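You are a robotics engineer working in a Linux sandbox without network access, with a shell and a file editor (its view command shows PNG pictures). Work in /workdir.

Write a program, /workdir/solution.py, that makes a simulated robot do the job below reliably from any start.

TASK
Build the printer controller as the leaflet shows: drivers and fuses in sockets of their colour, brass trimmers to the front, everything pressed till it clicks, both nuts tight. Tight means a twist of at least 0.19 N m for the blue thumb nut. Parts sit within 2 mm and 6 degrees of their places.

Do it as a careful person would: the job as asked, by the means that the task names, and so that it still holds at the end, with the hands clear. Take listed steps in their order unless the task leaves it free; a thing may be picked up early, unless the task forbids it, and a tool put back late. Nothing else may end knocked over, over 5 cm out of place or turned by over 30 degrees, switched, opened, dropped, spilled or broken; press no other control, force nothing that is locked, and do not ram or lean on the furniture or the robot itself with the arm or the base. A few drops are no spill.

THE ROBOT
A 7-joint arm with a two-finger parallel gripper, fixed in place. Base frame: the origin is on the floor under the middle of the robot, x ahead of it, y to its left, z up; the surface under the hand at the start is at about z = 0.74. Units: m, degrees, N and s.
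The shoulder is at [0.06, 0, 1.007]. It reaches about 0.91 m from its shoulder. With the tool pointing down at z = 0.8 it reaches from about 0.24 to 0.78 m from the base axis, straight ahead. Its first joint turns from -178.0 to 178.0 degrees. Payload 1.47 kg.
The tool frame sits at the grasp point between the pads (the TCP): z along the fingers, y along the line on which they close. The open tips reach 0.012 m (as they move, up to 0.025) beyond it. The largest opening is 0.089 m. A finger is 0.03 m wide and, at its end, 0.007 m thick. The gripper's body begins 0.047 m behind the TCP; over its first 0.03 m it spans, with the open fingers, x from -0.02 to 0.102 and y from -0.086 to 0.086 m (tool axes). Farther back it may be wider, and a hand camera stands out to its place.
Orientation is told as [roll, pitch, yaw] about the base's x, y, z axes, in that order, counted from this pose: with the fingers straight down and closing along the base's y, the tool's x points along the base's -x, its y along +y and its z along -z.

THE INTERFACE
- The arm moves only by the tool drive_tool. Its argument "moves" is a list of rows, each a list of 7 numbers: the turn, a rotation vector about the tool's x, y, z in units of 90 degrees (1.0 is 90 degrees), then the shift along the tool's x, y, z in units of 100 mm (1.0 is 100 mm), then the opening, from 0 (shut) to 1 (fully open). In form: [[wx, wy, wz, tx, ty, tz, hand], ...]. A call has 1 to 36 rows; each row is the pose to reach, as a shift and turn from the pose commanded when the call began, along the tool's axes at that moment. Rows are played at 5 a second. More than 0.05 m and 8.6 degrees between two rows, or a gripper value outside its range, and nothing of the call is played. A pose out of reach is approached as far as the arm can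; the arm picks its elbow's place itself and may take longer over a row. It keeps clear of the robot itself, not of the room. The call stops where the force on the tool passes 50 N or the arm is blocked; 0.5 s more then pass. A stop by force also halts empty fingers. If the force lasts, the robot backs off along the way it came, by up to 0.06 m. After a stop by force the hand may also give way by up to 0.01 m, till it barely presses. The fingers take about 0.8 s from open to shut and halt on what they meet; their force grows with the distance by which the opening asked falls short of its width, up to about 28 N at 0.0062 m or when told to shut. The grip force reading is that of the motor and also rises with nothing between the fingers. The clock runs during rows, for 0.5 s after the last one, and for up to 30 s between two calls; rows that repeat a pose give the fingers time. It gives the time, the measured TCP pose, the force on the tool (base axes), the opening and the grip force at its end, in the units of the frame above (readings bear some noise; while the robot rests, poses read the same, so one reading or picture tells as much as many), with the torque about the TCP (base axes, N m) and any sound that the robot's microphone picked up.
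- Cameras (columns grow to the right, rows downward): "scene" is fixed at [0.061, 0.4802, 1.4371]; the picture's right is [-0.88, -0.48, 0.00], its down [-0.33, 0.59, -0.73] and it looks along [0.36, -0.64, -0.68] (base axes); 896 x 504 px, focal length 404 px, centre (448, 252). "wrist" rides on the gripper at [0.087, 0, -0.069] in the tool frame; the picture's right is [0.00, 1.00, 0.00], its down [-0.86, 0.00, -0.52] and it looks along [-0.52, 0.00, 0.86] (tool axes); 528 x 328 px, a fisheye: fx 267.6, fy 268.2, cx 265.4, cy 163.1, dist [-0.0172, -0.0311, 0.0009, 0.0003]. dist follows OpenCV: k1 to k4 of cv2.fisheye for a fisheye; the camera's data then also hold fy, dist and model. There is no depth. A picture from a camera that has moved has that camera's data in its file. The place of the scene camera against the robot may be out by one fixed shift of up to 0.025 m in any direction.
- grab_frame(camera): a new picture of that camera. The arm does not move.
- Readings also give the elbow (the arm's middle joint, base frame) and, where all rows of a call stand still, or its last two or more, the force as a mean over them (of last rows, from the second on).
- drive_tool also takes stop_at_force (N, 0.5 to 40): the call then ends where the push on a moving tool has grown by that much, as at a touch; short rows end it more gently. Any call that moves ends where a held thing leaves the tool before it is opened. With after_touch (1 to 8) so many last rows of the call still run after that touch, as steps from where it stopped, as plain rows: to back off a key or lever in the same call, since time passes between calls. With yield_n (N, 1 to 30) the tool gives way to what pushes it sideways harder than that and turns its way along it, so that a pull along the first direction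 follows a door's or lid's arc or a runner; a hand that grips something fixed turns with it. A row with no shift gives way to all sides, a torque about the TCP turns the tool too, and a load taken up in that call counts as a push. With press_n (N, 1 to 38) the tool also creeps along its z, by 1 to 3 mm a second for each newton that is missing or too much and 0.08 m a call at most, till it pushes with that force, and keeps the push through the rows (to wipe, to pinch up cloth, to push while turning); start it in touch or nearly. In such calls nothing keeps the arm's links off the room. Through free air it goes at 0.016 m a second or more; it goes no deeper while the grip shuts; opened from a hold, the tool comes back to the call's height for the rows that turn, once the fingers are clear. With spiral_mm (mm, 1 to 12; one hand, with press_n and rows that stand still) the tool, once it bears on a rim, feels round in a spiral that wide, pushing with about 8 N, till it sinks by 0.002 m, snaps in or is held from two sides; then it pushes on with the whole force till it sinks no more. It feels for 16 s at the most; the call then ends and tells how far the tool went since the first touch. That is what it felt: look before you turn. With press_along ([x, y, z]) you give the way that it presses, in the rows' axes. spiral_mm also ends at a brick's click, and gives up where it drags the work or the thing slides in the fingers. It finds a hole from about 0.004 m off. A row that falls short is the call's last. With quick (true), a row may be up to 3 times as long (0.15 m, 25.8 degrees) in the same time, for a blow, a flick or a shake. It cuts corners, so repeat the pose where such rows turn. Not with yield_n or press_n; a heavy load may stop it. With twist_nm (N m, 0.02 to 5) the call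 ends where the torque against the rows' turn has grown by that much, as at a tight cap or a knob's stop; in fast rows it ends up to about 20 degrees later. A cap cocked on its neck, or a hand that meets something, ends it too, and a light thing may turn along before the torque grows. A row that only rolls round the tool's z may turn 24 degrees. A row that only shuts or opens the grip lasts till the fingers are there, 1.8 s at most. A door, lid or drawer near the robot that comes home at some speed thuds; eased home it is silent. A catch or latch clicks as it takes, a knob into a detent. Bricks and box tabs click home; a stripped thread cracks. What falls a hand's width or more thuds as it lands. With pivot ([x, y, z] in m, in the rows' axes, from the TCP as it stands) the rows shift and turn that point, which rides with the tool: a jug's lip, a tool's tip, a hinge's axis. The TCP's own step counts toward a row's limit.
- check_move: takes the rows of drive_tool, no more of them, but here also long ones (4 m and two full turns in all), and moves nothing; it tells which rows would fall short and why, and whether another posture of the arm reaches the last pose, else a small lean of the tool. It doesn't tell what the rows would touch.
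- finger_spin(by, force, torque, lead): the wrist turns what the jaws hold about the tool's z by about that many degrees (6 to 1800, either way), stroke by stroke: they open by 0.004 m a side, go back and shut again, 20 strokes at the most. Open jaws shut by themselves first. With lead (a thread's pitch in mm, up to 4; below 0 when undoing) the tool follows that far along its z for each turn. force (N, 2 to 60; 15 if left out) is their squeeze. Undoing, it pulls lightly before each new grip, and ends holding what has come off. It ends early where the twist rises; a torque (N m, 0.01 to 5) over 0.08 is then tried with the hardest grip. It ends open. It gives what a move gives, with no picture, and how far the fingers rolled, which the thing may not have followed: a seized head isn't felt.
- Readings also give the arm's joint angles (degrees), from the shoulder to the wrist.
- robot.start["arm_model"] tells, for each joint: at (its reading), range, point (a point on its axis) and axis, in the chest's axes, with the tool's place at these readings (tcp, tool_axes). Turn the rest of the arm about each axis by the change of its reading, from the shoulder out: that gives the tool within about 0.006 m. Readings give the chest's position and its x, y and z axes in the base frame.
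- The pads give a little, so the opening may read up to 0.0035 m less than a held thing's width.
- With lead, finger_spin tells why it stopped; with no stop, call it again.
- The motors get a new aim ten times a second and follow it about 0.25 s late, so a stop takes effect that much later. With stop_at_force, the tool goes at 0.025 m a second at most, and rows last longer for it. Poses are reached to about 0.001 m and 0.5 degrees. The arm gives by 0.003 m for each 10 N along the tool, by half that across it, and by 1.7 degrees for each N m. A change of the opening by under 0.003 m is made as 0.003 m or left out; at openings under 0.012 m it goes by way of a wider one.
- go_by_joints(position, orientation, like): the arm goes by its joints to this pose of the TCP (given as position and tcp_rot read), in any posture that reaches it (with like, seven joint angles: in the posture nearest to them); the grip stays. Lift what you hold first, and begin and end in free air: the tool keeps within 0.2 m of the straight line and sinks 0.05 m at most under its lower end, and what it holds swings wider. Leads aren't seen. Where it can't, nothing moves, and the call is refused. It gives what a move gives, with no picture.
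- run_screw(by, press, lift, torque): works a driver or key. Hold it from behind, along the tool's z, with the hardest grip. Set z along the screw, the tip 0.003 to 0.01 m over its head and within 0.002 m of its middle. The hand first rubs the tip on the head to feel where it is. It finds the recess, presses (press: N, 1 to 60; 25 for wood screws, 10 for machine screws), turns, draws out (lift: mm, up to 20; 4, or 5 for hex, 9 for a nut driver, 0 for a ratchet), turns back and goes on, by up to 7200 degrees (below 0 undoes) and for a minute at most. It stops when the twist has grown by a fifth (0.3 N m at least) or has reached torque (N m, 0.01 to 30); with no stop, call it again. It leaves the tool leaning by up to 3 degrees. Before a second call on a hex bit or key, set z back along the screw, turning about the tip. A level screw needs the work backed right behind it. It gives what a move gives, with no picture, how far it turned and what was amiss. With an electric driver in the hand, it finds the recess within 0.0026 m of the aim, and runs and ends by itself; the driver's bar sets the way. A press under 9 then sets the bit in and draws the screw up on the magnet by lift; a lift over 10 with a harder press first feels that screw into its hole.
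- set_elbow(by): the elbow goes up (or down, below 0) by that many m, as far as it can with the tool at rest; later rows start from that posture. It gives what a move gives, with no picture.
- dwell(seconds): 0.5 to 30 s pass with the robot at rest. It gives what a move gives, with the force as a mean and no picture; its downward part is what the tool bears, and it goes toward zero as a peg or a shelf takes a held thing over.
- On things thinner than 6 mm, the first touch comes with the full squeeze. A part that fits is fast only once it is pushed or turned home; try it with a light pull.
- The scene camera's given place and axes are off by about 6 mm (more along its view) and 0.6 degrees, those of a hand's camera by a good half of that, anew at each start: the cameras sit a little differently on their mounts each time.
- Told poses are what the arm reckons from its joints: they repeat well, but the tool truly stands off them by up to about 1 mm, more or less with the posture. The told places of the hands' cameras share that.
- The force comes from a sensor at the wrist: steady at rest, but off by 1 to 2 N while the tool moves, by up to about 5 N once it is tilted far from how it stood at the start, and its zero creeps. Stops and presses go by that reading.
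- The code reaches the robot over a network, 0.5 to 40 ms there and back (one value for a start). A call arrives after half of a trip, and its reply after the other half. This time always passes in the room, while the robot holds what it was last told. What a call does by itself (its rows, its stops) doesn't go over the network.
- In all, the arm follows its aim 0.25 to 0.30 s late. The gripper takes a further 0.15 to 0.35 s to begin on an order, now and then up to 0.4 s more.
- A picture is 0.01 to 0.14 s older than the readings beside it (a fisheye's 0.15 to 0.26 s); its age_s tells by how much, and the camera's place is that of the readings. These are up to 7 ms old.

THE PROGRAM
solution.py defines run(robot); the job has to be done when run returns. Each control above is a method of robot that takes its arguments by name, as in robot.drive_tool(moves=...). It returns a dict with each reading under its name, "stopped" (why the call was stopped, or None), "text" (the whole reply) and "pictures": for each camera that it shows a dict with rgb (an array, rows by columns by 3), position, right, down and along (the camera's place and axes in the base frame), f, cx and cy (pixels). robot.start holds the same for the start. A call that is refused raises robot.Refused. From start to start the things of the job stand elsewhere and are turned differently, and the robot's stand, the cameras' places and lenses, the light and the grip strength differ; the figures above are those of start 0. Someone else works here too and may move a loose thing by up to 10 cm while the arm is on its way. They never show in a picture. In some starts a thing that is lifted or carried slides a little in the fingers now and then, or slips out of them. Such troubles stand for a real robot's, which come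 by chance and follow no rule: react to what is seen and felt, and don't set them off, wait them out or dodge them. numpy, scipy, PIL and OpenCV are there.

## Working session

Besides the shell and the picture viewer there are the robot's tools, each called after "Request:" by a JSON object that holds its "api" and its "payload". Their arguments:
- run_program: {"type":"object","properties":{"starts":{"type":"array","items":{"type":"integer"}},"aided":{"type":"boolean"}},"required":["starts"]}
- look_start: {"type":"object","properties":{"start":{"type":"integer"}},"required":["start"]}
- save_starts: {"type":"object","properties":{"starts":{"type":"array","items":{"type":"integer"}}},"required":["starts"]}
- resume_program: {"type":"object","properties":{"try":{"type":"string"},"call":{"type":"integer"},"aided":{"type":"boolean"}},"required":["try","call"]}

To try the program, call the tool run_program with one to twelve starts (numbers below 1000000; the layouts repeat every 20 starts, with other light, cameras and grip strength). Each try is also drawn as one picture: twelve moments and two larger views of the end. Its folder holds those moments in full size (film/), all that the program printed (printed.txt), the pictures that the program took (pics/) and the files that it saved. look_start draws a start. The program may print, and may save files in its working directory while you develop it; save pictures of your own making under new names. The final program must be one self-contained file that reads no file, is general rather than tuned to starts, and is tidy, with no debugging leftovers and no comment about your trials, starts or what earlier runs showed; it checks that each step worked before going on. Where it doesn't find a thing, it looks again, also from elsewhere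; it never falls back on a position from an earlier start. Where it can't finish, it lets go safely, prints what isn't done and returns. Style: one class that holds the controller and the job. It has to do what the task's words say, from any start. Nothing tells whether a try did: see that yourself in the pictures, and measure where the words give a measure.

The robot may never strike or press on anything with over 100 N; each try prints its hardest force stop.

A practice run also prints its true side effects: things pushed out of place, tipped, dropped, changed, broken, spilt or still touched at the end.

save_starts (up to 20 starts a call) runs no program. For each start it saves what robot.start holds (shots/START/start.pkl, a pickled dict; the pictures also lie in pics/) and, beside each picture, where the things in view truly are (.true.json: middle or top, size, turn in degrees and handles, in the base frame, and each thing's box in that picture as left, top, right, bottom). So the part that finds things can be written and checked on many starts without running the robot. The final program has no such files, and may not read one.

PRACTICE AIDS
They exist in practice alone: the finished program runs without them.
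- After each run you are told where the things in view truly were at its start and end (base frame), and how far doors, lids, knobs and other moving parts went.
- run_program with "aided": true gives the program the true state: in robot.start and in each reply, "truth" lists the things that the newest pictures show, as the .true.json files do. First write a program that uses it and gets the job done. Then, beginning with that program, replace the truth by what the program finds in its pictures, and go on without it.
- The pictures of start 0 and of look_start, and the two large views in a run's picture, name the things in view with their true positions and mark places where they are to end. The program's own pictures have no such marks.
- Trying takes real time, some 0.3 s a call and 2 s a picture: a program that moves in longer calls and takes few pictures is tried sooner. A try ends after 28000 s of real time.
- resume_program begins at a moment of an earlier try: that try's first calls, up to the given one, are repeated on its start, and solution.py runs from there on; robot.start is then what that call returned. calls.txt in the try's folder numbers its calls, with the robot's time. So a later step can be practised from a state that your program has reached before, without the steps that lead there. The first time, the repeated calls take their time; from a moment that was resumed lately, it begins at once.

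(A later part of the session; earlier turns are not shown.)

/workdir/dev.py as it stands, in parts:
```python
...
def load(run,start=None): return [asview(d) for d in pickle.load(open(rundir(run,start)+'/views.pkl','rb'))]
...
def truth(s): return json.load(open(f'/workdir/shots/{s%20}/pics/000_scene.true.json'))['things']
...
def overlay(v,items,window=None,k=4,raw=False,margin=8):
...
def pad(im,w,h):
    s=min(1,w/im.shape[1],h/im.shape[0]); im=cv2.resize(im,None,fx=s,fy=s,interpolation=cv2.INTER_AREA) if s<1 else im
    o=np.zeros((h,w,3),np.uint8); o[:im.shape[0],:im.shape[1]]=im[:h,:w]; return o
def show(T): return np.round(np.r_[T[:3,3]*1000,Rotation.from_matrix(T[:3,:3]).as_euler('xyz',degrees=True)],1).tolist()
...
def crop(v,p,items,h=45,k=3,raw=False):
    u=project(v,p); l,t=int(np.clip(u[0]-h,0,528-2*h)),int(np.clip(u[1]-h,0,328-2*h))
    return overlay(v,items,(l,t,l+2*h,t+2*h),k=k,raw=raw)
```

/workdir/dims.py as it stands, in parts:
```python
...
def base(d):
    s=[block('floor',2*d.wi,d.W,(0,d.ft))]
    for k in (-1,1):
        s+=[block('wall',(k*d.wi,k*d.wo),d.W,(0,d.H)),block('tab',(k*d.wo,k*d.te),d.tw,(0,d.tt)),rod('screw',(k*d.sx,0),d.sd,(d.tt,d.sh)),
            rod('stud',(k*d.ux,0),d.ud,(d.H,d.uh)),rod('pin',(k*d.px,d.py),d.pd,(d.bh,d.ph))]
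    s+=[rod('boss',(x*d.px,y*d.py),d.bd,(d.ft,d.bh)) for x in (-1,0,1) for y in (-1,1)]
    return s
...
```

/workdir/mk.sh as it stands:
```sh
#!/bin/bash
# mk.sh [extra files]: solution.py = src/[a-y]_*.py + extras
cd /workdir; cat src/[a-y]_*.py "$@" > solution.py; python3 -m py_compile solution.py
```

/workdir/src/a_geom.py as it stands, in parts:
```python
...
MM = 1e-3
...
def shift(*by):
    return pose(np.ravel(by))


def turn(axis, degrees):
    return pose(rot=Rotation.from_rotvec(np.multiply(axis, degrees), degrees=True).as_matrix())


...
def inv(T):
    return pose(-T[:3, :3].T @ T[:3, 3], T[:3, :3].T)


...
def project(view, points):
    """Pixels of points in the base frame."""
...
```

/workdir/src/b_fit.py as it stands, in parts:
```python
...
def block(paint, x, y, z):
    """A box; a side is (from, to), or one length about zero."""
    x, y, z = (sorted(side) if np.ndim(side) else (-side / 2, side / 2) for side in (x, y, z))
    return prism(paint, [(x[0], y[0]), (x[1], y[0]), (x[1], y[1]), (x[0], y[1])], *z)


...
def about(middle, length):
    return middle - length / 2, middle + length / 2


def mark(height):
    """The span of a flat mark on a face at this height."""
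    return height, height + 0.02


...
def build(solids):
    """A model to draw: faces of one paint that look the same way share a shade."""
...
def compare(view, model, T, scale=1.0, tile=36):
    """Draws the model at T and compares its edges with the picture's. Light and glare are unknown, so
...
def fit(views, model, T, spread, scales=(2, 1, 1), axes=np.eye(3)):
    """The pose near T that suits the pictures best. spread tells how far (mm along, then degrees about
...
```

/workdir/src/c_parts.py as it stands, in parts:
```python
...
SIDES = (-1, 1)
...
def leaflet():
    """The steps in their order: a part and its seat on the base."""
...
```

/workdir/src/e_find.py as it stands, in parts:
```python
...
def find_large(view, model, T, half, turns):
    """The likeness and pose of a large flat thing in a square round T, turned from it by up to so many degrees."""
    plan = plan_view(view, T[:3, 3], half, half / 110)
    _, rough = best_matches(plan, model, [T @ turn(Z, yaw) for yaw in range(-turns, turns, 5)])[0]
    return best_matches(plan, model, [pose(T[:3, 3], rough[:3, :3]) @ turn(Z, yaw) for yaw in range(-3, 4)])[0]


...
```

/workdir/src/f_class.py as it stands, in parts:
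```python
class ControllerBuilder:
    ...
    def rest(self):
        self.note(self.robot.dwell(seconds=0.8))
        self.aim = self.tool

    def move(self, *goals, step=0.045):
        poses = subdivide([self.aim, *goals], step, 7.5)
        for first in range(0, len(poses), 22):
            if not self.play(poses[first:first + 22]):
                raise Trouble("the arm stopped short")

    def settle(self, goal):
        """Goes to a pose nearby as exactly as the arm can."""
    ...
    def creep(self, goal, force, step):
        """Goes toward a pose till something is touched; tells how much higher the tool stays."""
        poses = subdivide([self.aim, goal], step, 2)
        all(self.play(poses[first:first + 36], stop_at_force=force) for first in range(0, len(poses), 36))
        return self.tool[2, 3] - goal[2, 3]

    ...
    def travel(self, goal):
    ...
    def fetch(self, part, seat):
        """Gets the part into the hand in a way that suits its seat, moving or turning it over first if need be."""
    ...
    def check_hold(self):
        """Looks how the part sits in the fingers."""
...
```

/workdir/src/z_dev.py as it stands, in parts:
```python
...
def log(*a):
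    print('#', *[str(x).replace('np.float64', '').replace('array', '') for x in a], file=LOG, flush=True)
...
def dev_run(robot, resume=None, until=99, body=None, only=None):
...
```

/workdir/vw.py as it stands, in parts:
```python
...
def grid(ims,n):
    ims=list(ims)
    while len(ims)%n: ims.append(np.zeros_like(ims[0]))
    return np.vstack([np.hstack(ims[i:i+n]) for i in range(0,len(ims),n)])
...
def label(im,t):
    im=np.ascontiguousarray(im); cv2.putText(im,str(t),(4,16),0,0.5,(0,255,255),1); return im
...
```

```bash
cd /workdir && grep "^#" runs/021_start6/log.txt | grep -v "ranked\|mend" | cut -c1-150 | head -50; cat > t.py <<'EOF'
from dev import *
vs=load('021',11)
ims=[]
for v in vs:
    if v.step==1 and ('inspect' in v.name or 'take' in v.name):
        p=np.array([0.485,0.19,0.745])
        u=project(v,p)
        if np.linalg.norm(v.camera[:2,3]-p[:2])<0.15:
            ims.append(label(crop(v,p,[],h=70,k=3,raw=True),f'{v.number} {v.name[:14]}'))
print(len(ims))
cv2.imwrite('v/a.png',grid(ims[:12],4))
EOF
python3 t.py
```

```text
# base [387.7, 422.8, 740.0, 0.0, 0.0, -44.9] mount [ 2.5  0.5 -4.4] 58 spots
# ==== checkpoint 0 call 140 real 79 sim 62
# inspect board ([192.9, 436.0, 752.1, -0.4, 0.0, -47.4], (0.71))
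# grip board [-0.0, -0.0, 17.7, -180.0, -0.0, -0.0] cost 0 w 58.0 gap 68.0  direct
# hover ([192.9, 436.0, 752.0, -0.0, -0.0, -47.4], (0.63), 'off', ([-0.1, -0. ]))
# in hand 0.61 [ 0.   0.4 -0.3] [ 0.1  0.1 -0.3] gap 0.0
# offered [-0.   0.6  1.1]
# pressed [-0.3  0.4 -0.5] True
# ==== checkpoint 11 call 174 real 103 sim 82
# inspect red fuse ([226.2, 588.3, 743.3, 77.1, 13.9, 96.4], (0.58), 0.93, True)
# grip red fuse [0.5, 24.1, 15.0, 102.3, -2.6, 26.0] cost 1291 w 20.0 gap 25.0  
# hover ([226.1, 588.4, 743.3, 77.1, 13.9, 96.5], (0.75), 'off', ([-0.1,  0.1]))
# put down [331.6, 372.5, 743.1, 77.1, 13.9, 11.8] cost -832 touch 0.1
# inspect red fuse ([331.9, 373.0, 741.7, 87.3, -1.8, 14.3], (0.7), 0.93, True)
# grip red fuse [0.7, 22.5, 28.0, -179.9, 27.3, 88.2] cost 0 w 19.0 gap 29.0 slanted direct
# hover ([331.9, 373.0, 741.7, 87.3, -1.8, 14.4], (0.85), 'off', ([0.1, 0. ]))
# slant touch 0.23605503881191314
# in hand 0.51 [ 0.   0.2 -0.1] [ 0.  -1.4 -0. ] gap 0.0
# offered [0.2 0.1 4.5]
# spiralled [ 2.  -0.7 -0.8]
# pressed [ 1.8 -1.1 -4.2] True
# ==== checkpoint 12 call 248 real 204 sim 137
# inspect yellow fuse ([205.0, 571.6, 742.4, 76.0, -10.7, 6.7], (0.6), 0.89, True)
# grip yellow fuse [4.6, 25.5, 11.6, -175.8, 52.2, 82.9] cost 2683 w 19.9 gap 24.9  
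# hover ([205.5, 571.6, 742.4, 76.0, -10.7, 6.2], (0.77), 'off', ([ 0.5, -0. ]))
# TROUBLE yellow fuse the grip missed it
# inspect yellow fuse ([179.6, 587.1, 758.0, -168.5, -0.9, 45.1], (0.51), 0.27, False)
# inspect yellow fuse ([169.5, 494.1, 744.9, 70.0, -1.5, -138.2], (0.45), 0.67, False)
# inspect yellow fuse ([265.5, 390.7, 743.5, 71.6, 2.3, -136.8], (0.44), 0.71, False)
# inspect yellow fuse ([433.3, 224.7, 751.5, 105.0, 0.3, -106.4], (0.26), 0.36, False)
# inspect yellow fuse ([216.4, 376.5, 740.5, 60.9, 2.7, 43.3], (0.48), 0.67, False)
# inspect yellow fuse ([153.8, 511.3, 752.9, 117.6, 0.4, 42.1], (0.35), 0.68, False)
# inspect yellow fuse ([265.5, 390.6, 742.9, 71.1, 1.6, -137.3], (0.46), 0.74, False)
# inspect yellow fuse ([401.1, 384.3, 743.7, -0.9, -0.8, 134.2], (0.24), 0.72, True)
# inspect yellow fuse ([231.6, 361.1, 745.1, 70.8, 0.1, -137.2], (0.53), 0.69, False)
# inspect yellow fuse ([137.5, 464.2, 754.1, 130.4, -2.4, -137.7], (0.49), 0.52, False)
# inspect yellow fuse ([540.3, 278.6, 743.8, 0.5, -0.1, 139.7], (0.24), 0.31, False)
# inspect yellow fuse ([121.7, 481.9, 753.6, 119.5, 3.5, 42.2], (0.45), 0.68, False)
# inspect yellow fuse ([231.8, 361.7, 744.8, 68.3, 2.6, -136.7], (0.55), 0.7, False)
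# TROUBLE yellow fuse it was not found
# inspect yellow fuse ([605.1, 309.9, 744.8, 0.1, 0.6, 127.6], (0.26), 0.33, False)
# inspect yellow fuse ([264.9, 390.3, 743.3, 71.0, -1.8, -137.8], (0.46), 0.69, False)
# inspect yellow fuse ([503.5, 84.7, 759.7, -171.7, -1.2, 46.5], (0.36), 0.22, False)
# inspect yellow fuse ([541.4, 69.4, 749.8, -67.0, -86.0, 21.3], (0.44), 0.39, False)
# inspect yellow fuse ([207.7, 441.3, 740.6, 80.7, 0.8, -47.7], (0.29), 0.61, False)
# inspect yellow fuse ([199.7, 410.1, 744.0, 90.4, 1.5, 132.9], (0.29), 0.58, False)
# inspect yellow fuse ([205.7, 403.5, 742.6, 87.4, 2.7, 132.8], (0.28), 0.57, False)
# inspect yellow fuse ([625.6, 59.5, 759.7, -176.5, -0.9, 38.9], (0.28), 0.34, True)
# inspect yellow fuse ([181.8, 428.2, 743.6, 97.6, -1.3, 132.0], (0.3), 0.59, False)
# TROUBLE yellow fuse it was not found
20
```

View /workdir/v/a.png

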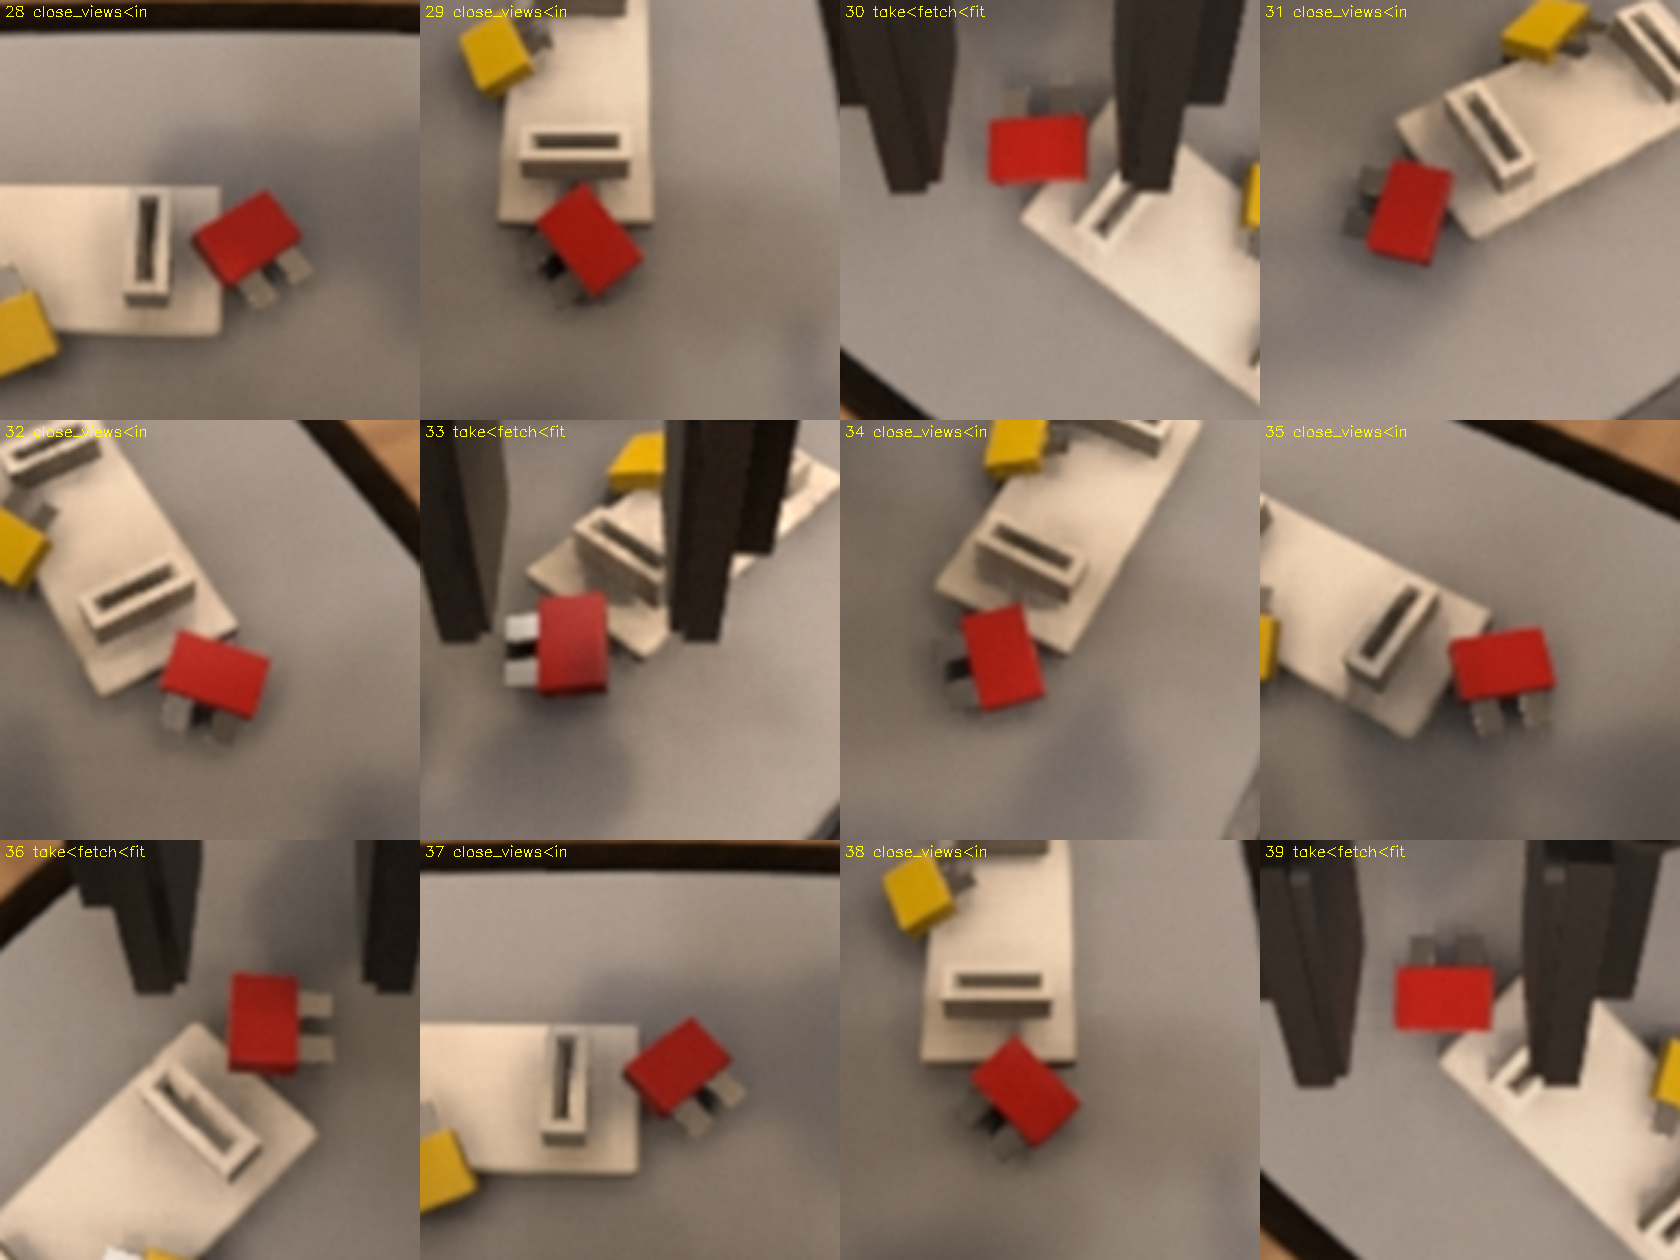

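```bash
cd /workdir && grep -v "picture\|check" runs/021_start11/log.txt | awk '/^[0-9]/{n=$1} n>=168' | grep -B5 -A0 "TROUBLE" | cut -c1-220; grep -v "picture\|check" runs/021_start6/log.txt | grep -B5 -A3 "grip missed" | cut -c1-220
```

```text
# hover ([500.7, 172.2, 742.7, 78.3, -12.5, -140.8], (0.56), 'off', ([ 0.1, -0.4]))
184 settle<take 1 503.8 168.4 800.3 [-0.1, 36.0, -53.3] F [0.6, 0.1, 0.7] g 24.8 q7 -91
186 settle<take 1 503.8 169.2 802.0 [0.3, 35.9, -53.2] F [1.2, 0.1, 1.1] g 24.8 q7 -91
188 creep<take 16 5 502.5 169.0 772.5 [0.2, 36.0, -53.3] F [0.6, 0.0, 0.8] g 24.8 q7 -92 stopped in row 16: TOUCH
190 set_gap<take 3 502.5 169.0 772.5 [0.3, 36.0, -53.3] F [0.4, 0.0, 0.8] g 0.0 q7 -92
# TROUBLE red fuse the grip missed it
--
205 travel<close_views 17 477.2 188.9 823.1 [0.0, 0.0, 149.8] F [0.1, 0.2, 0.9] g 88.8 q7 53
# inspect red fuse ([486.2, 195.3, 745.8, 95.5, 7.2, 43.5], (0.34), 0.9, True)
# grip red fuse [5.2, 22.7, 7.5, 84.5, -0.0, 7.2] cost 2219 w 19.4 gap 24.4  
210 travel<take 14 498.7 192.6 798.3 [0.1, 0.0, -137.1] F [0.6, 0.6, 0.3] g 24.0 q7 -19
# hover ([485.9, 194.8, 745.8, 95.5, 7.2, 43.8], (0.17), 'off', ([-0.4, -0.5]))
# TROUBLE red fuse it is no longer where it was
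--
228 travel<take 14 504.7 189.8 799.8 [-0.1, 12.2, 43.1] F [0.9, 0.1, 0.6] g 24.0 q7 158
# hover ([504.0, 177.1, 741.1, 77.4, -7.3, -135.7], (0.66), 'off', ([0.7, 0.9]))
231 settle<take 1 505.0 191.1 799.5 [0.4, 12.0, 44.3] F [0.5, 0.3, 0.7] g 24.0 q7 157
233 settle<take 1 503.9 190.8 799.2 [-0.1, 12.1, 44.3] F [0.6, 0.3, 0.5] g 24.0 q7 157
235 creep<take 16 5 504.5 190.4 773.5 [0.0, 12.2, 44.2] F [1.3, -0.1, 1.1] g 24.0 q7 156 stopped in row 15: TOUCH
# TROUBLE red fuse a finger met something
--
# hover ([503.7, 176.8, 742.4, 78.8, -9.4, -135.7], (0.49), 'off', ([0. , 0.5]))
255 settle<take 1 508.9 172.6 799.9 [-0.3, 48.0, -46.0] F [0.4, 0.2, 0.1] g 24.8 q7 -142
257 settle<take 1 509.0 172.8 800.0 [0.7, 48.3, -44.8] F [-0.2, 0.3, 0.3] g 24.8 q7 -143
259 creep<take 16 5 509.1 172.4 769.9 [-0.2, 47.9, -45.9] F [1.7, 0.0, 2.6] g 24.8 q7 -143
261 set_gap<take 3 508.2 172.1 768.9 [-0.3, 47.9, -46.0] F [0.4, 0.1, -0.1] g 0.0 q7 -144
# TROUBLE red fuse the grip missed it
--
# hover ([467.8, 233.2, 742.4, 89.2, -0.1, 97.8], (0.56), 'off', ([-0.2,  0.2]))
392 settle<take 1 479.3 223.2 801.4 [-0.5, 23.9, -82.3] F [0.4, 0.3, 0.9] g 23.5 q7 -75
394 settle<take 1 478.6 222.9 801.5 [0.1, 24.0, -82.1] F [0.3, 0.2, 0.7] g 23.5 q7 -75
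396 creep<take 16 5 478.9 222.8 770.6 [0.1, 24.0, -82.1] F [0.1, 0.2, 0.3] g 23.5 q7 -75
398 set_gap<take 3 478.8 222.7 770.7 [0.1, 24.0, -82.1] F [0.1, 0.2, 0.7] g 0.0 q7 -75
# TROUBLE red fuse the grip missed it
--
476 lift<release 4 423.2 14.0 807.9 [-0.2, -29.4, -2.2] F [0.5, 0.6, 0.4] g 28.1 q7 -40
478 travel<push_home 17 454.9 12.6 813.0 [-0.1, 0.2, -89.8] F [0.8, 0.2, 0.9] g 0.0 q7 35
480 settle<push_home 1 453.5 13.8 809.4 [0.2, -0.3, -90.2] F [0.1, 0.6, 0.6] g 0.0 q7 35
482 settle<push_home 1 454.4 13.2 808.9 [0.0, 0.1, -89.8] F [0.3, 1.1, 0.9] g 0.0 q7 34
484 creep<feel 15 4 453.9 13.0 794.1 [0.0, 0.0, -89.8] F [0.4, 0.4, 0.7] g 0.0 q7 34
# TROUBLE red fuse nothing was felt at its place
# hover ([205.5, 571.6, 742.4, 76.0, -10.7, 6.2], (0.77), 'off', ([ 0.5, -0. ]))
266 settle<take 1 205.3 567.1 801.3 [0.1, 23.6, -83.4] F [-0.2, -0.1, 0.2] g 24.6 q7 -61
268 settle<take 1 205.7 566.4 801.5 [-0.2, 24.1, -84.1] F [-0.2, -0.1, 0.2] g 24.6 q7 -62
270 creep<take 16 5 205.3 566.9 773.0 [0.2, 24.3, -83.9] F [-0.5, -0.3, 1.1] g 24.6 q7 -66 stopped in row 16: TOUCH
272 set_gap<take 3 205.5 567.0 773.0 [0.2, 24.3, -83.9] F [0.0, 0.1, 0.3] g 0.0 q7 -66
# TROUBLE yellow fuse the grip missed it
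274 set_gap<recover 3 205.5 567.0 773.0 [0.2, 24.3, -83.9] F [0.1, 0.1, 0.1] g 5.9 q7 -66
275 lift<recover 4 205.5 567.1 803.4 [0.2, 24.3, -83.9] F [-0.1, -0.2, 0.0] g 5.9 q7 -61
# ranked yellow fuse 0.87 [205.8, 571.2]
```

```bash
cd /workdir && cat > t.py <<'EOF'
from dev import *
for s in range(20):
    for t in truth(s):
        if 'fuse' in t['name'] or 'holder' in t['name']:
            print(s,t['name'],{k:v for k,v in t.items() if k not in('name','box')})
EOF
python3 t.py | cut -c1-200
```

```text
0 red fuse {'centre': [0.425, 0.18, 0.755], 'size': [0.019, 0.005, 0.019], 'yaw': -90.0, 'tilt': 0, 'foot_top_z': [0.745, 0.764]}
0 yellow fuse {'centre': [0.381, 0.18, 0.755], 'size': [0.019, 0.005, 0.019], 'yaw': -90.0, 'tilt': 0, 'foot_top_z': [0.745, 0.764]}
1 red fuse {'centre': [0.315, 0.499, 0.755], 'size': [0.019, 0.005, 0.019], 'yaw': -45.0, 'tilt': 0, 'foot_top_z': [0.745, 0.764]}
1 yellow fuse {'centre': [0.284, 0.467, 0.755], 'size': [0.019, 0.005, 0.019], 'yaw': -45.0, 'tilt': 0, 'foot_top_z': [0.745, 0.764]}
2 red fuse {'centre': [0.425, 0.28, 0.755], 'size': [0.019, 0.005, 0.019], 'yaw': -90.0, 'tilt': 0, 'foot_top_z': [0.745, 0.764]}
2 yellow fuse {'centre': [0.381, 0.28, 0.755], 'size': [0.019, 0.005, 0.019], 'yaw': -90.0, 'tilt': 0, 'foot_top_z': [0.745, 0.764]}
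3 red fuse {'centre': [0.244, 0.569, 0.755], 'size': [0.019, 0.005, 0.019], 'yaw': -45.0, 'tilt': 0, 'foot_top_z': [0.745, 0.764]}
3 yellow fuse {'centre': [0.213, 0.538, 0.755], 'size': [0.019, 0.005, 0.019], 'yaw': -45.0, 'tilt': 0, 'foot_top_z': [0.745, 0.764]}
4 red fuse {'centre': [0.207, 0.626, 0.747], 'size': [0.019, 0.005, 0.019], 'yaw': 166.0, 'tilt': 116, 'foot_top_z': [0.74, 0.753]}
4 yellow fuse {'centre': [0.177, 0.573, 0.755], 'size': [0.019, 0.005, 0.019], 'yaw': -45.0, 'tilt': 0, 'foot_top_z': [0.745, 0.764]}
5 red fuse {'centre': [0.475, 0.28, 0.755], 'size': [0.019, 0.005, 0.019], 'yaw': -90.0, 'tilt': 0, 'foot_top_z': [0.745, 0.764]}
5 yellow fuse {'centre': [0.431, 0.28, 0.755], 'size': [0.019, 0.005, 0.019], 'yaw': -90.0, 'tilt': 0, 'foot_top_z': [0.745, 0.764]}
6 red fuse {'centre': [0.235, 0.59, 0.745], 'size': [0.019, 0.005, 0.019], 'yaw': 97.0, 'tilt': 80, 'foot_top_z': [0.739, 0.752]}
6 yellow fuse {'centre': [0.206, 0.562, 0.745], 'size': [0.019, 0.005, 0.019], 'yaw': 7.0, 'tilt': 77, 'foot_top_z': [0.739, 0.751]}
7 red fuse {'centre': [0.279, 0.534, 0.755], 'size': [0.019, 0.005, 0.019], 'yaw': -45.0, 'tilt': 0, 'foot_top_z': [0.745, 0.764]}
7 yellow fuse {'centre': [0.238, 0.528, 0.745], 'size': [0.019, 0.005, 0.019], 'yaw': 123.0, 'tilt': 87, 'foot_top_z': [0.74, 0.75]}
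8 red fuse {'centre': [0.138, 0.605, 0.755], 'size': [0.019, 0.005, 0.019], 'yaw': -45.0, 'tilt': 0, 'foot_top_z': [0.745, 0.764]}
8 yellow fuse {'centre': [0.107, 0.573, 0.755], 'size': [0.019, 0.005, 0.019], 'yaw': -45.0, 'tilt': 0, 'foot_top_z': [0.745, 0.764]}
9 red fuse {'centre': [0.244, 0.499, 0.755], 'size': [0.019, 0.005, 0.019], 'yaw': -45.0, 'tilt': 0, 'foot_top_z': [0.745, 0.764]}
9 yellow fuse {'centre': [0.255, 0.431, 0.743], 'size': [0.019, 0.005, 0.019], 'yaw': 118.0, 'tilt': 90, 'foot_top_z': [0.74, 0.745]}
10 red fuse {'centre': [0.138, 0.605, 0.755], 'size': [0.019, 0.005, 0.019], 'yaw': -45.0, 'tilt': 0, 'foot_top_z': [0.745, 0.764]}
10 yellow fuse {'centre': [0.107, 0.573, 0.755], 'size': [0.019, 0.005, 0.019], 'yaw': -45.0, 'tilt': 0, 'foot_top_z': [0.745, 0.764]}
11 red fuse {'centre': [0.495, 0.181, 0.745], 'size': [0.019, 0.005, 0.019], 'yaw': -141.0, 'tilt': 81, 'foot_top_z': [0.739, 0.751]}
11 yellow fuse {'centre': [0.446, 0.164, 0.747], 'size': [0.019, 0.005, 0.019], 'yaw': 22.0, 'tilt': 109, 'foot_top_z': [0.74, 0.754]}
12 red fuse {'centre': [0.244, 0.569, 0.755], 'size': [0.019, 0.005, 0.019], 'yaw': -45.0, 'tilt': 0, 'foot_top_z': [0.745, 0.764]}
12 yellow fuse {'centre': [0.213, 0.538, 0.755], 'size': [0.019, 0.005, 0.019], 'yaw': -45.0, 'tilt': 0, 'foot_top_z': [0.745, 0.764]}
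13 red fuse {'centre': [0.535, 0.197, 0.743], 'size': [0.019, 0.005, 0.019], 'yaw': 127.0, 'tilt': 90, 'foot_top_z': [0.74, 0.745]}
13 yellow fuse {'centre': [0.244, 0.16, 0.743], 'size': [0.019, 0.005, 0.019], 'yaw': 37.0, 'tilt': 90, 'foot_top_z': [0.74, 0.745]}
14 red fuse {'centre': [0.475, 0.23, 0.755], 'size': [0.019, 0.005, 0.019], 'yaw': -90.0, 'tilt': 0, 'foot_top_z': [0.745, 0.764]}
14 yellow fuse {'centre': [0.446, 0.239, 0.747], 'size': [0.019, 0.005, 0.019], 'yaw': -77.0, 'tilt': 90, 'foot_top_z': [0.744, 0.749]}
15 red fuse {'centre': [0.209, 0.605, 0.755], 'size': [0.019, 0.005, 0.019], 'yaw': -45.0, 'tilt': 0, 'foot_top_z': [0.745, 0.764]}
15 yellow fuse {'centre': [0.177, 0.573, 0.755], 'size': [0.019, 0.005, 0.019], 'yaw': -45.0, 'tilt': 0, 'foot_top_z': [0.745, 0.764]}
16 red fuse {'centre': [0.475, 0.23, 0.755], 'size': [0.019, 0.005, 0.019], 'yaw': -90.0, 'tilt': 0, 'foot_top_z': [0.745, 0.764]}
16 yellow fuse {'centre': [0.431, 0.23, 0.755], 'size': [0.019, 0.005, 0.019], 'yaw': -90.0, 'tilt': 0, 'foot_top_z': [0.745, 0.764]}
17 red fuse {'centre': [0.244, 0.569, 0.755], 'size': [0.019, 0.005, 0.019], 'yaw': -45.0, 'tilt': 0, 'foot_top_z': [0.745, 0.764]}
17 yellow fuse {'centre': [0.199, 0.518, 0.744], 'size': [0.019, 0.005, 0.019], 'yaw': 12.0, 'tilt': 96, 'foot_top_z': [0.74, 0.747]}
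18 red fuse {'centre': [0.475, 0.18, 0.755], 'size': [0.019, 0.005, 0.019], 'yaw': -90.0, 'tilt': 0, 'foot_top_z': [0.745, 0.764]}
18 yellow fuse {'centre': [0.431, 0.18, 0.755], 'size': [0.019, 0.005, 0.019], 'yaw': -90.0, 'tilt': 0, 'foot_top_z': [0.745, 0.764]}
19 red fuse {'centre': [0.267, 0.487, 0.745], 'size': [0.019, 0.005, 0.019], 'yaw': -61.0, 'tilt': 87, 'foot_top_z': [0.74, 0.75]}
19 yellow fuse {'centre': [0.213, 0.467, 0.755], 'size': [0.019, 0.005, 0.019], 'yaw': -45.0, 'tilt': 0, 'foot_top_z': [0.745, 0.764]}
```

```bash
cd /workdir && cat > t.py <<'EOF'
from dev import *
vs=load('021',6)
ims=[]
for v in vs:
    if v.step==2 and ('inspect' in v.name or 'take' in v.name):
        p=np.array([0.2,0.57,0.745])
        if np.linalg.norm(v.camera[:2,3]-p[:2])<0.12:
            ims.append(label(crop(v,p,[],h=70,k=3,raw=True),f'{v.number} {v.name[:14]}'))
print(len(ims))
cv2.imwrite('v/a.png',grid(ims[:8],4))
EOF
python3 t.py; grep "^#" runs/021_start6/log.txt | grep -v "mend" | cut -c1-150 | tail -22
```

```text
27
# inspect yellow fuse ([607.8, 299.1, 748.8, 72.2, -85.7, -140.7], (0.15), 0.34, False)
# ranked yellow fuse 0.49 [296.6, 276.7]
# ranked yellow fuse 0.49 [296.6, 276.7]
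# ranked yellow fuse 0.49 [296.6, 276.7]
# ranked yellow fuse 0.49 [263.6, 389.5]
# inspect yellow fuse ([265.1, 390.2, 743.5, 72.2, -0.4, -137.9], (0.47), 0.71, False)
# ranked yellow fuse 0.49 [168.7, 492.6]
# inspect yellow fuse ([154.0, 511.7, 742.5, 69.4, -1.1, 42.5], (0.47), 0.71, False)
# ranked yellow fuse 0.49 [296.6, 276.7]
# inspect yellow fuse ([292.2, 287.0, 743.0, 89.4, 1.2, -31.9], (0.21), 0.18, False)
# ranked yellow fuse 0.49 [591.3, 308.9]
# inspect yellow fuse ([605.0, 309.5, 747.3, -0.1, 0.5, 89.4], (0.19), 0.17, False)
# ranked yellow fuse 0.48 [156.1, 514.1]
# inspect yellow fuse ([169.9, 493.4, 744.1, 70.1, -2.6, -138.5], (0.41), 0.66, False)
# ranked yellow fuse 0.47 [342.7, 463.2]
# inspect yellow fuse ([363.2, 494.7, 745.4, -98.3, -78.1, 147.1], (0.32), 0.34, False)
# ranked yellow fuse 0.47 [249.9, 412.2]
# inspect yellow fuse ([265.3, 389.9, 743.8, 73.8, -1.0, -137.7], (0.44), 0.7, False)
# ranked yellow fuse 0.47 [355.4, 499.6]
# inspect yellow fuse ([357.6, 467.9, 739.0, 70.7, -1.1, -135.2], (0.23), 0.4, False)
# TROUBLE yellow fuse it was not found
# END Traceback (most recent call last):
```

View /workdir/v/a.png

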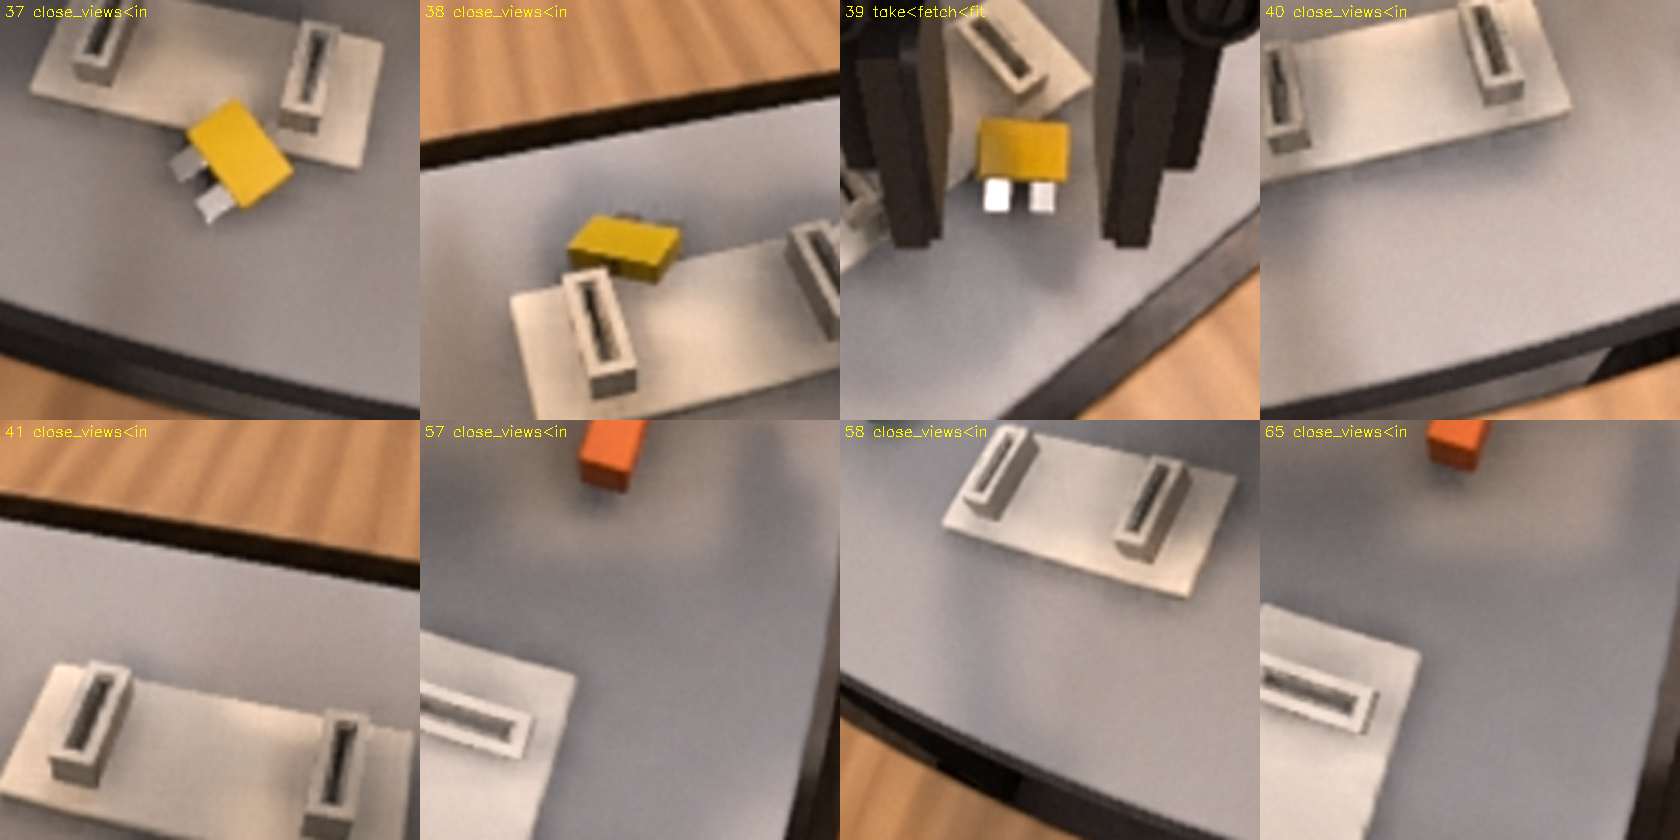

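```bash
cd /workdir && grep -v "picture\|check\|ranked" runs/021_start6/log.txt | grep -B42 -A3 "did not click" | cut -c1-190 | grep -v "travel<close\|settle"
```

```text
995 set_gap<release 3 320.8 365.1 769.2 [0.1, 12.2, -165.1] F [0.0, -0.8, 0.2] g 21.8 q7 73
996 lift<release 4 320.8 364.4 799.0 [0.1, 12.2, -165.1] F [0.0, -0.9, 0.2] g 21.8 q7 66
# inspect yellow fuse ([320.9, 380.0, 741.9, 87.7, 0.1, 10.7], (0.87), 0.95, True)
# grip yellow fuse [-0.1, 22.9, 27.8, 180.0, 27.7, 90.1] cost 0 w 18.8 gap 28.8 slanted direct
1009 travel<take 11 325.7 353.0 796.1 [0.4, 59.9, -79.0] F [-0.2, -0.6, 0.1] g 28.9 q7 -140
# hover ([320.8, 379.5, 741.9, 87.7, 0.1, 11.4], (0.88), 'off', ([-0.1, -0.5]))
1016 creep<take 12 5 326.7 352.8 769.3 [0.3, 59.8, -78.0] F [-0.2, -0.5, 0.2] g 28.9 q7 -142
1017 creep<take 10 3 326.4 352.8 765.5 [0.3, 59.8, -78.1] F [0.0, -0.9, 0.7] g 28.9 q7 -142 stopped in row 10: TOUCH
# slant touch -0.435284223508301
1024 set_gap<take 3 326.5 353.9 766.1 [0.4, 60.3, -78.0] F [-0.2, -0.5, 0.0] g 18.7 q7 -142
1025 lift<take 5 326.7 353.8 778.5 [0.4, 60.4, -77.9] F [-0.1, -0.5, -0.1] g 18.7 q7 -141
1027 travel<offer 22 385.3 367.3 807.9 [-0.4, -27.7, 45.2] F [0.4, -1.0, 0.2] g 18.7 q7 -158
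1028 travel<offer 1 385.2 367.2 799.2 [-0.4, -27.8, 45.2] F [0.0, -0.7, 0.2] g 18.7 q7 -157
# in hand 0.4 [0.2 0.5 0.3] [-0.  -0.8  0.1] gap 0.0
1033 creep<feel 14 4 385.5 366.6 787.9 [0.2, -27.8, 45.4] F [-0.2, -0.8, 1.7] g 18.7 q7 -157 stopped in row 8: TOUCH
1034 press<insert 6 7 385.5 366.7 787.0 [0.2, -28.1, 45.3] F [-2.2, -2.7, 6.1] g 18.7 q7 -157
# offered [ 0.  -0.6  4.7]
1035 press<insert 6 10 3 386.5 369.1 782.5 [-1.1, -29.2, 46.4] F [-0.1, -2.5, 7.9] g 18.7 q7 -157 the tool went since the first touch: [0.0008, 0.0023, -0.0045]
# spiralled [1.  1.8 0.2]
1036 press<insert 6 16 386.5 370.0 781.4 [-0.9, -30.0, 45.2] F [-0.9, -4.8, 16.3] g 18.7 q7 -156
1037 press<insert 6 26 386.8 370.4 780.1 [-0.8, -30.7, 45.0] F [-3.8, -8.5, 27.1] g 19.1 q7 -156
# pressed [ 1.3  3.1 -2.2] False
1038 press<insert 6 3 387.0 370.7 780.5 [-1.0, -29.5, 45.2] F [4.5, 1.4, 3.1] g 19.1 q7 -156
1039 set_gap<release 3 387.1 370.8 780.6 [-1.1, -29.7, 45.2] F [0.0, -0.9, 0.3] g 28.1 q7 -156
1040 lift<release 4 384.3 369.3 808.2 [-0.9, -28.7, 45.1] F [-0.1, -1.0, -0.1] g 28.1 q7 -156
1042 travel<push_home 17 401.8 384.2 814.1 [-0.1, -0.1, -44.6] F [0.1, -0.6, 0.2] g 0.0 q7 -91
1048 creep<feel 15 4 402.6 383.3 801.1 [0.1, -0.1, -44.9] F [0.1, -0.9, 0.9] g 0.0 q7 -91 stopped in row 13: TOUCH
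# tips touch [ 0.9 -0.4  2.1]
1049 press<push_home 6 20 407.5 388.4 799.1 [1.4, -0.1, -44.9] F [3.2, 0.0, 18.6] g 0.0 q7 -91
1050 press<push_home 6 35 410.8 391.9 797.0 [2.1, 0.1, -44.9] F [2.7, -0.1, 33.6] g 0.0 q7 -92
# pushed [ 9.1  8.2 -2. ] False
1051 press<push_home 6 3 403.5 385.0 800.8 [0.4, -0.1, -44.9] F [0.9, -1.1, 5.0] g 0.0 q7 -91
1052 lift<push_home 4 402.4 383.9 829.0 [0.1, -0.1, -44.9] F [-0.1, -0.6, 0.2] g 0.0 q7 -90
# TROUBLE yellow fuse it did not click
1054 set_gap<recover 3 402.3 384.0 828.6 [0.1, -0.1, -44.9] F [0.1, -0.6, 0.2] g 5.9 q7 -90
1055 lift<recover 4 402.1 383.7 858.3 [0.1, -0.1, -44.9] F [-0.1, -0.7, 0.0] g 5.9 q7 -89
1058 travel<go_see 20 255.4 686.5 885.8 [-0.4, 24.9, -135.0] F [0.3, -0.6, -0.2] g 88.9 q7 29
```

```bash
cd /workdir && cat > x1.py <<'EOF'
def run(robot):
    def body(b):
        part, seat = leaflet()[11]
        seat = b.base @ seat
        b.spots = [s for s in b.spots if np.linalg.norm(s.at[:2] - (0.28, 0.534)) < 0.03]
        seat = b.fetch(part, seat)
        b.travel(shift(0, 0, 17 * MM) @ seat @ inv(b.held.pose))
        b.check_hold()
        goal = seat @ inv(b.held.pose)
        for x, y in [(0, y) for y in (0, -0.5, -1, -1.5, -2, 0.5, 1, 1.5, 2)] + [(x, 0) for x in (-1, -2, -3, 1, 2, 3)]:
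            g = shift(b.base[:3, :3] @ (x * MM, y * MM, 0)) @ goal
            b.settle(shift(0, 0, 7 * MM) @ g)
            b.creep(shift(0, 0, 1 * MM) @ g, 2.5, 0.5 * MM)
            b.rest()
            log('probe', x, y, b.base[:3, :3].T @ (b.tool[:3, 3] - goal[:3, 3]) / MM, b.clicked)
            b.move(shift(0, 0, 7 * MM) @ g, step=0.003)
        b.check_hold()
    dev_run(robot, resume=('021_start7', 11), body=body)
EOF
./mk.sh src/z_dev.py x1.py
```

```text
(no output)
```

Request:
{"api": "resume_program", "payload": {"try": "021_start7", "call": 168}}

```text
start 7: the program ran to its end; ended at 332 s after 122 calls; force stops 0; side effects: ctl fuse red is still touched; picture: runs/022_start7/film.png
truly, at the start (base frame, m): controller cover middle [0.479, 0.505, 0.756], turned -42.0 degrees; controller board middle [0.204, 0.373, 0.757], turned -41.0 degrees; red stepper driver middle [0.453, 0.172, 0.746], turned -80.0 degrees; green stepper driver middle [0.308, 0.292, 0.746], turned -29.0 degrees; purple stepper driver middle [0.414, 0.149, 0.746], turned -42.0 degrees; white stepper driver middle [0.365, 0.207, 0.746], turned -165.0 degrees; blue stepper driver middle [0.53, 0.197, 0.746], turned -74.0 degrees; small heat sink middle [0.422, 0.2, 0.746], turned 147.0 degrees; small heat sink middle [0.529, 0.256, 0.746], turned -10.0 degrees; small heat sink middle [0.271, 0.399, 0.746], turned -129.0 degrees; small heat sink middle [0.407, 0.317, 0.746], turned 7.0 degrees; small heat sink middle [0.542, 0.12, 0.746], turned 46.0 degrees; radio module middle [0.551, 0.35, 0.747], turned -128.0 degrees; red fuse middle [0.279, 0.534, 0.755], turned -45.0 degrees; yellow fuse middle [0.238, 0.528, 0.745], turned 123.0 degrees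; green terminal block middle [0.315, 0.594, 0.745], turned 30.0 degrees
truly, at the end (base frame, m): controller cover middle [0.479, 0.505, 0.756], turned -42.0 degrees; controller board middle [0.423, 0.387, 0.756], turned -45.0 degrees; red stepper driver middle [0.453, 0.172, 0.746], turned -80.0 degrees; green stepper driver middle [0.308, 0.292, 0.746], turned -29.0 degrees; purple stepper driver middle [0.414, 0.149, 0.746], turned -42.0 degrees; white stepper driver middle [0.365, 0.207, 0.746], turned -165.0 degrees; blue stepper driver middle [0.53, 0.197, 0.746], turned -74.0 degrees; small heat sink middle [0.422, 0.2, 0.746], turned 147.0 degrees; small heat sink middle [0.529, 0.256, 0.746], turned -10.0 degrees; small heat sink middle [0.271, 0.399, 0.746], turned -129.0 degrees; small heat sink middle [0.407, 0.317, 0.746], turned 7.0 degrees; small heat sink middle [0.542, 0.12, 0.746], turned 46.0 degrees; radio module middle [0.551, 0.35, 0.747], turned -128.0 degrees; red fuse middle [0.386, 0.399, 0.773], turned -46.0 degrees; yellow fuse middle [0.238, 0.528, 0.745], turned 123.0 degrees; green terminal block middle [0.315, 0.594, 0.745], turned 30.0 degrees
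solution.py:1195: UserWarning: Gimbal lock detected. Setting third angle to zero since it is not possible to uniquely determine all angles.
  for guess in self.guesses(part, count, least):
```

```bash
cd /workdir && ls runs | tail -2; grep "^#" runs/022_start7/log.txt | cut -c1-150
```

```text
021_start7
022_start7
# ranked red fuse 0.76 [287.9, 521.7]
# inspect red fuse ([280.4, 533.7, 744.3, -1.1, 0.7, 136.0], (0.68), 0.88, True)
# grip red fuse [0.0, -0.0, 35.3, -180.0, 0.0, -90.0] cost 1823 w 18.8 gap 23.8  direct
# hover ([279.8, 533.7, 744.3, -0.0, 0.0, 135.6], (0.69), 'off', ([-0.6, -0. ]))
# in hand 0.89 [-1.3 -0.   0.4] [-0.  -2.8  0.1] gap 0.0
# probe 0 0 [ 0.2 -0.1  5.2] True
# probe 0 -0.5 [ 0.9 -0.8  5.6] True
# probe 0 -1 [ 0.2 -1.2  5.2] True
# probe 0 -1.5 [-0.1 -1.8  4.8] True
# probe 0 -2 [-0.3 -2.2  5. ] True
# probe 0 0.5 [0.2 1.  4.3] True
# probe 0 1 [-0.4  1.2  4.4] True
# probe 0 1.5 [0.  2.2 1.2] True
# probe 0 2 [0.2 2.2 1. ] True
# probe -1 0 [-0.9  0.2  4.3] True
# probe -2 0 [-2.   0.2  4.3] True
# probe -3 0 [-3.2 -0.4  4.4] True
# probe 1 0 [ 0.5 -1.   5.7] True
# probe 2 0 [1.9 0.4 4.3] True
# probe 3 0 [ 3.5 -0.   4.1] True
# in hand 0.72 [-1.4 -0.   0. ] [-0.  -4.1 -0. ] gap -0.3
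```

```bash
cd /workdir
cat > t.py <<'EOF'
from dev import *
from scipy.optimize import minimize
vs=load('021',6)
p=np.array([0.2,0.57,0.745])
vs=[v for v in vs if v.step==2 and v.number>=40 and np.linalg.norm(v.camera[:3,3]-p)<0.2 and 20<project(v,p)[1]<250]
print([v.number for v in vs]); vs=vs[:7]
def model(d):
    L,W,H,sx,bl,bw,bh,sl,sw=d
    so=[block('white',W,L,(0,H))]
    for s in SIDES: so+=[block('white',bl,about(s*sx,bw),(H,bh)),block('dark white',sl,about(s*sx,sw),mark(bh))]
    return build(so)
d=np.array([68,30,4,22,22,7.5,11,17.5,2.5])
T=shift(0.195,0.588,0.74)@turn(Z,-45)
l,T=find_large(vs[0],model(d),T,0.09,10); print(l,show(T))
def score(d,T): return sum(r.gain for v in vs if (r:=compare(v,model(d),T)))
for it in range(4):
    T=fit(vs,model(d),T,(3,3,0.05,0.05,0.05,3)).pose
    for i in range(len(d)):
        st=(1,0.5,0.3,0.2)[it]
        for _ in range(3):
            c=[score(d+k*st*np.eye(len(d))[i],T) for k in(-1,0,1)]
            k=np.argmax(c)-1; d=d+k*st*np.eye(len(d))[i]
            if k==0: break
    print(d,show(T),fit(vs,model(d),T,(3,3,0.05,0.05,0.05,3),(1,)).score)
cv2.imwrite('v/a.png',grid([pad(overlay(v,[(model(d),T)],k=3),520,400) for v in vs[:4]],2))
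EOF
python3 t.py
```

```text
[40, 41, 58, 66, 74, 112, 131, 136, 192, 193, 198, 199]
0.5930678844451904 [189.3, 578.2, 740.0, 0.0, 0.0, -45.0]
[71.  29.   1.  25.  19.   4.5  8.  18.5  4.5] [189.0, 577.3, 740.0, -0.0, 0.0, -44.8] 0.44194514606103047
[71.5 29.   0.5 26.5 17.5  3.5  7.5 18.5  4. ] [188.2, 576.9, 739.7, 0.0, -0.1, -44.6] 0.5140929060436668
[72.4 29.   0.2 27.4 16.6  2.6  7.5 18.2  3.4] [188.0, 576.7, 739.6, 0.0, -0.1, -44.7] 0.5688264853114948
[73.  29.   0.2 28.  16.6  2.6  7.5 17.8  3.2] [187.8, 576.8, 739.5, 0.0, -0.1, -44.7] 0.5762221866904726
```

View /workdir/v/a.png

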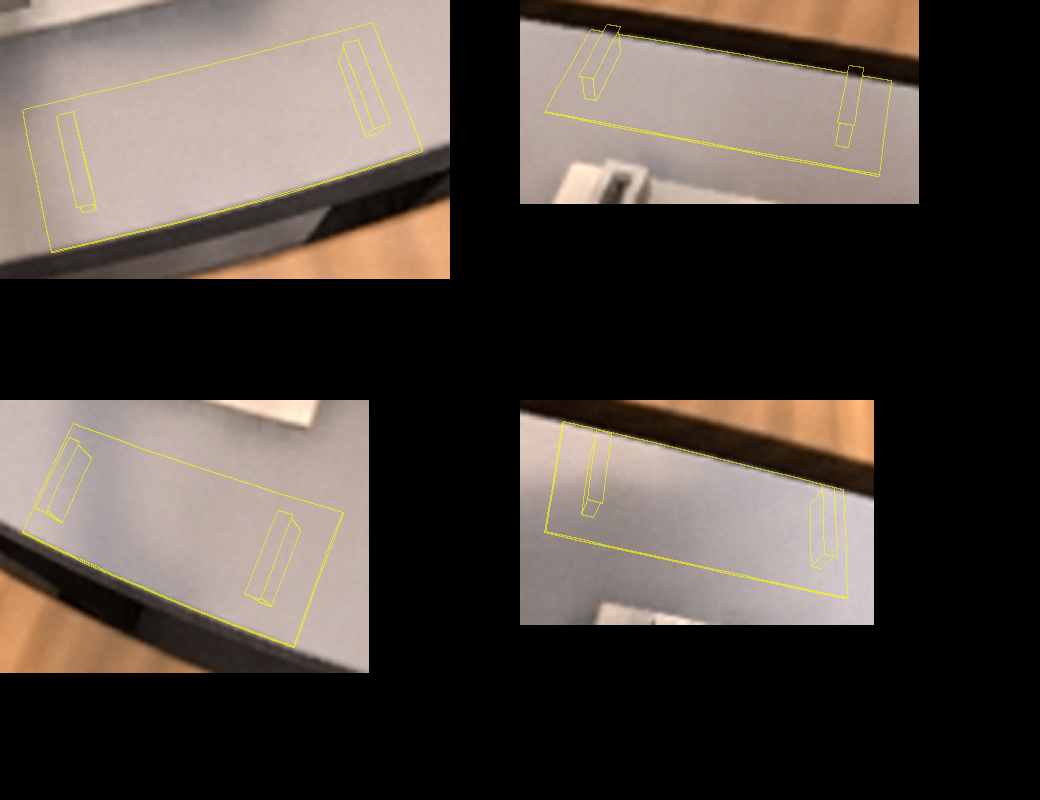

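```bash
cd /workdir && sed -i 's/^T=shift(0.195,0.588,0.74)@turn(Z,-45)/T=shift(0.228,0.553,0.74)@turn(Z,-45)/; s/^l,T=find_large(vs\[0\],model(d),T,0.09,10)/l,T=find_large(vs[0],model(d),T,0.06,10)/; s/^p=np.array(\[0.2,0.57,0.745\])/p=np.array([0.228,0.553,0.745])/' t.py && python3 t.py
```

```text
[40, 41, 58, 66, 104, 112, 130, 131, 133, 135, 136, 192, 193, 198, 199]
0.6216027736663818 [229.1, 554.1, 740.0, 0.0, 0.0, -45.0]
[71.  31.   3.  22.  22.   7.5 11.  17.5  3.5] [228.4, 554.0, 740.4, 0.0, -0.0, -44.9] 0.8282297411247
[71.5 31.5  3.  22.  22.   7.5 11.  17.   3. ] [228.4, 553.9, 740.6, 0.0, -0.0, -44.9] 0.8435925174558726
[71.8 31.2  3.  22.  22.   7.5 11.  17.3  3. ] [228.4, 553.8, 740.6, 0.0, -0.0, -45.0] 0.8440320205277201
[71.8 31.2  3.  22.  22.   7.5 11.  17.1  3. ] [228.4, 553.8, 740.6, -0.0, -0.0, -44.9] 0.8450072561538275
```

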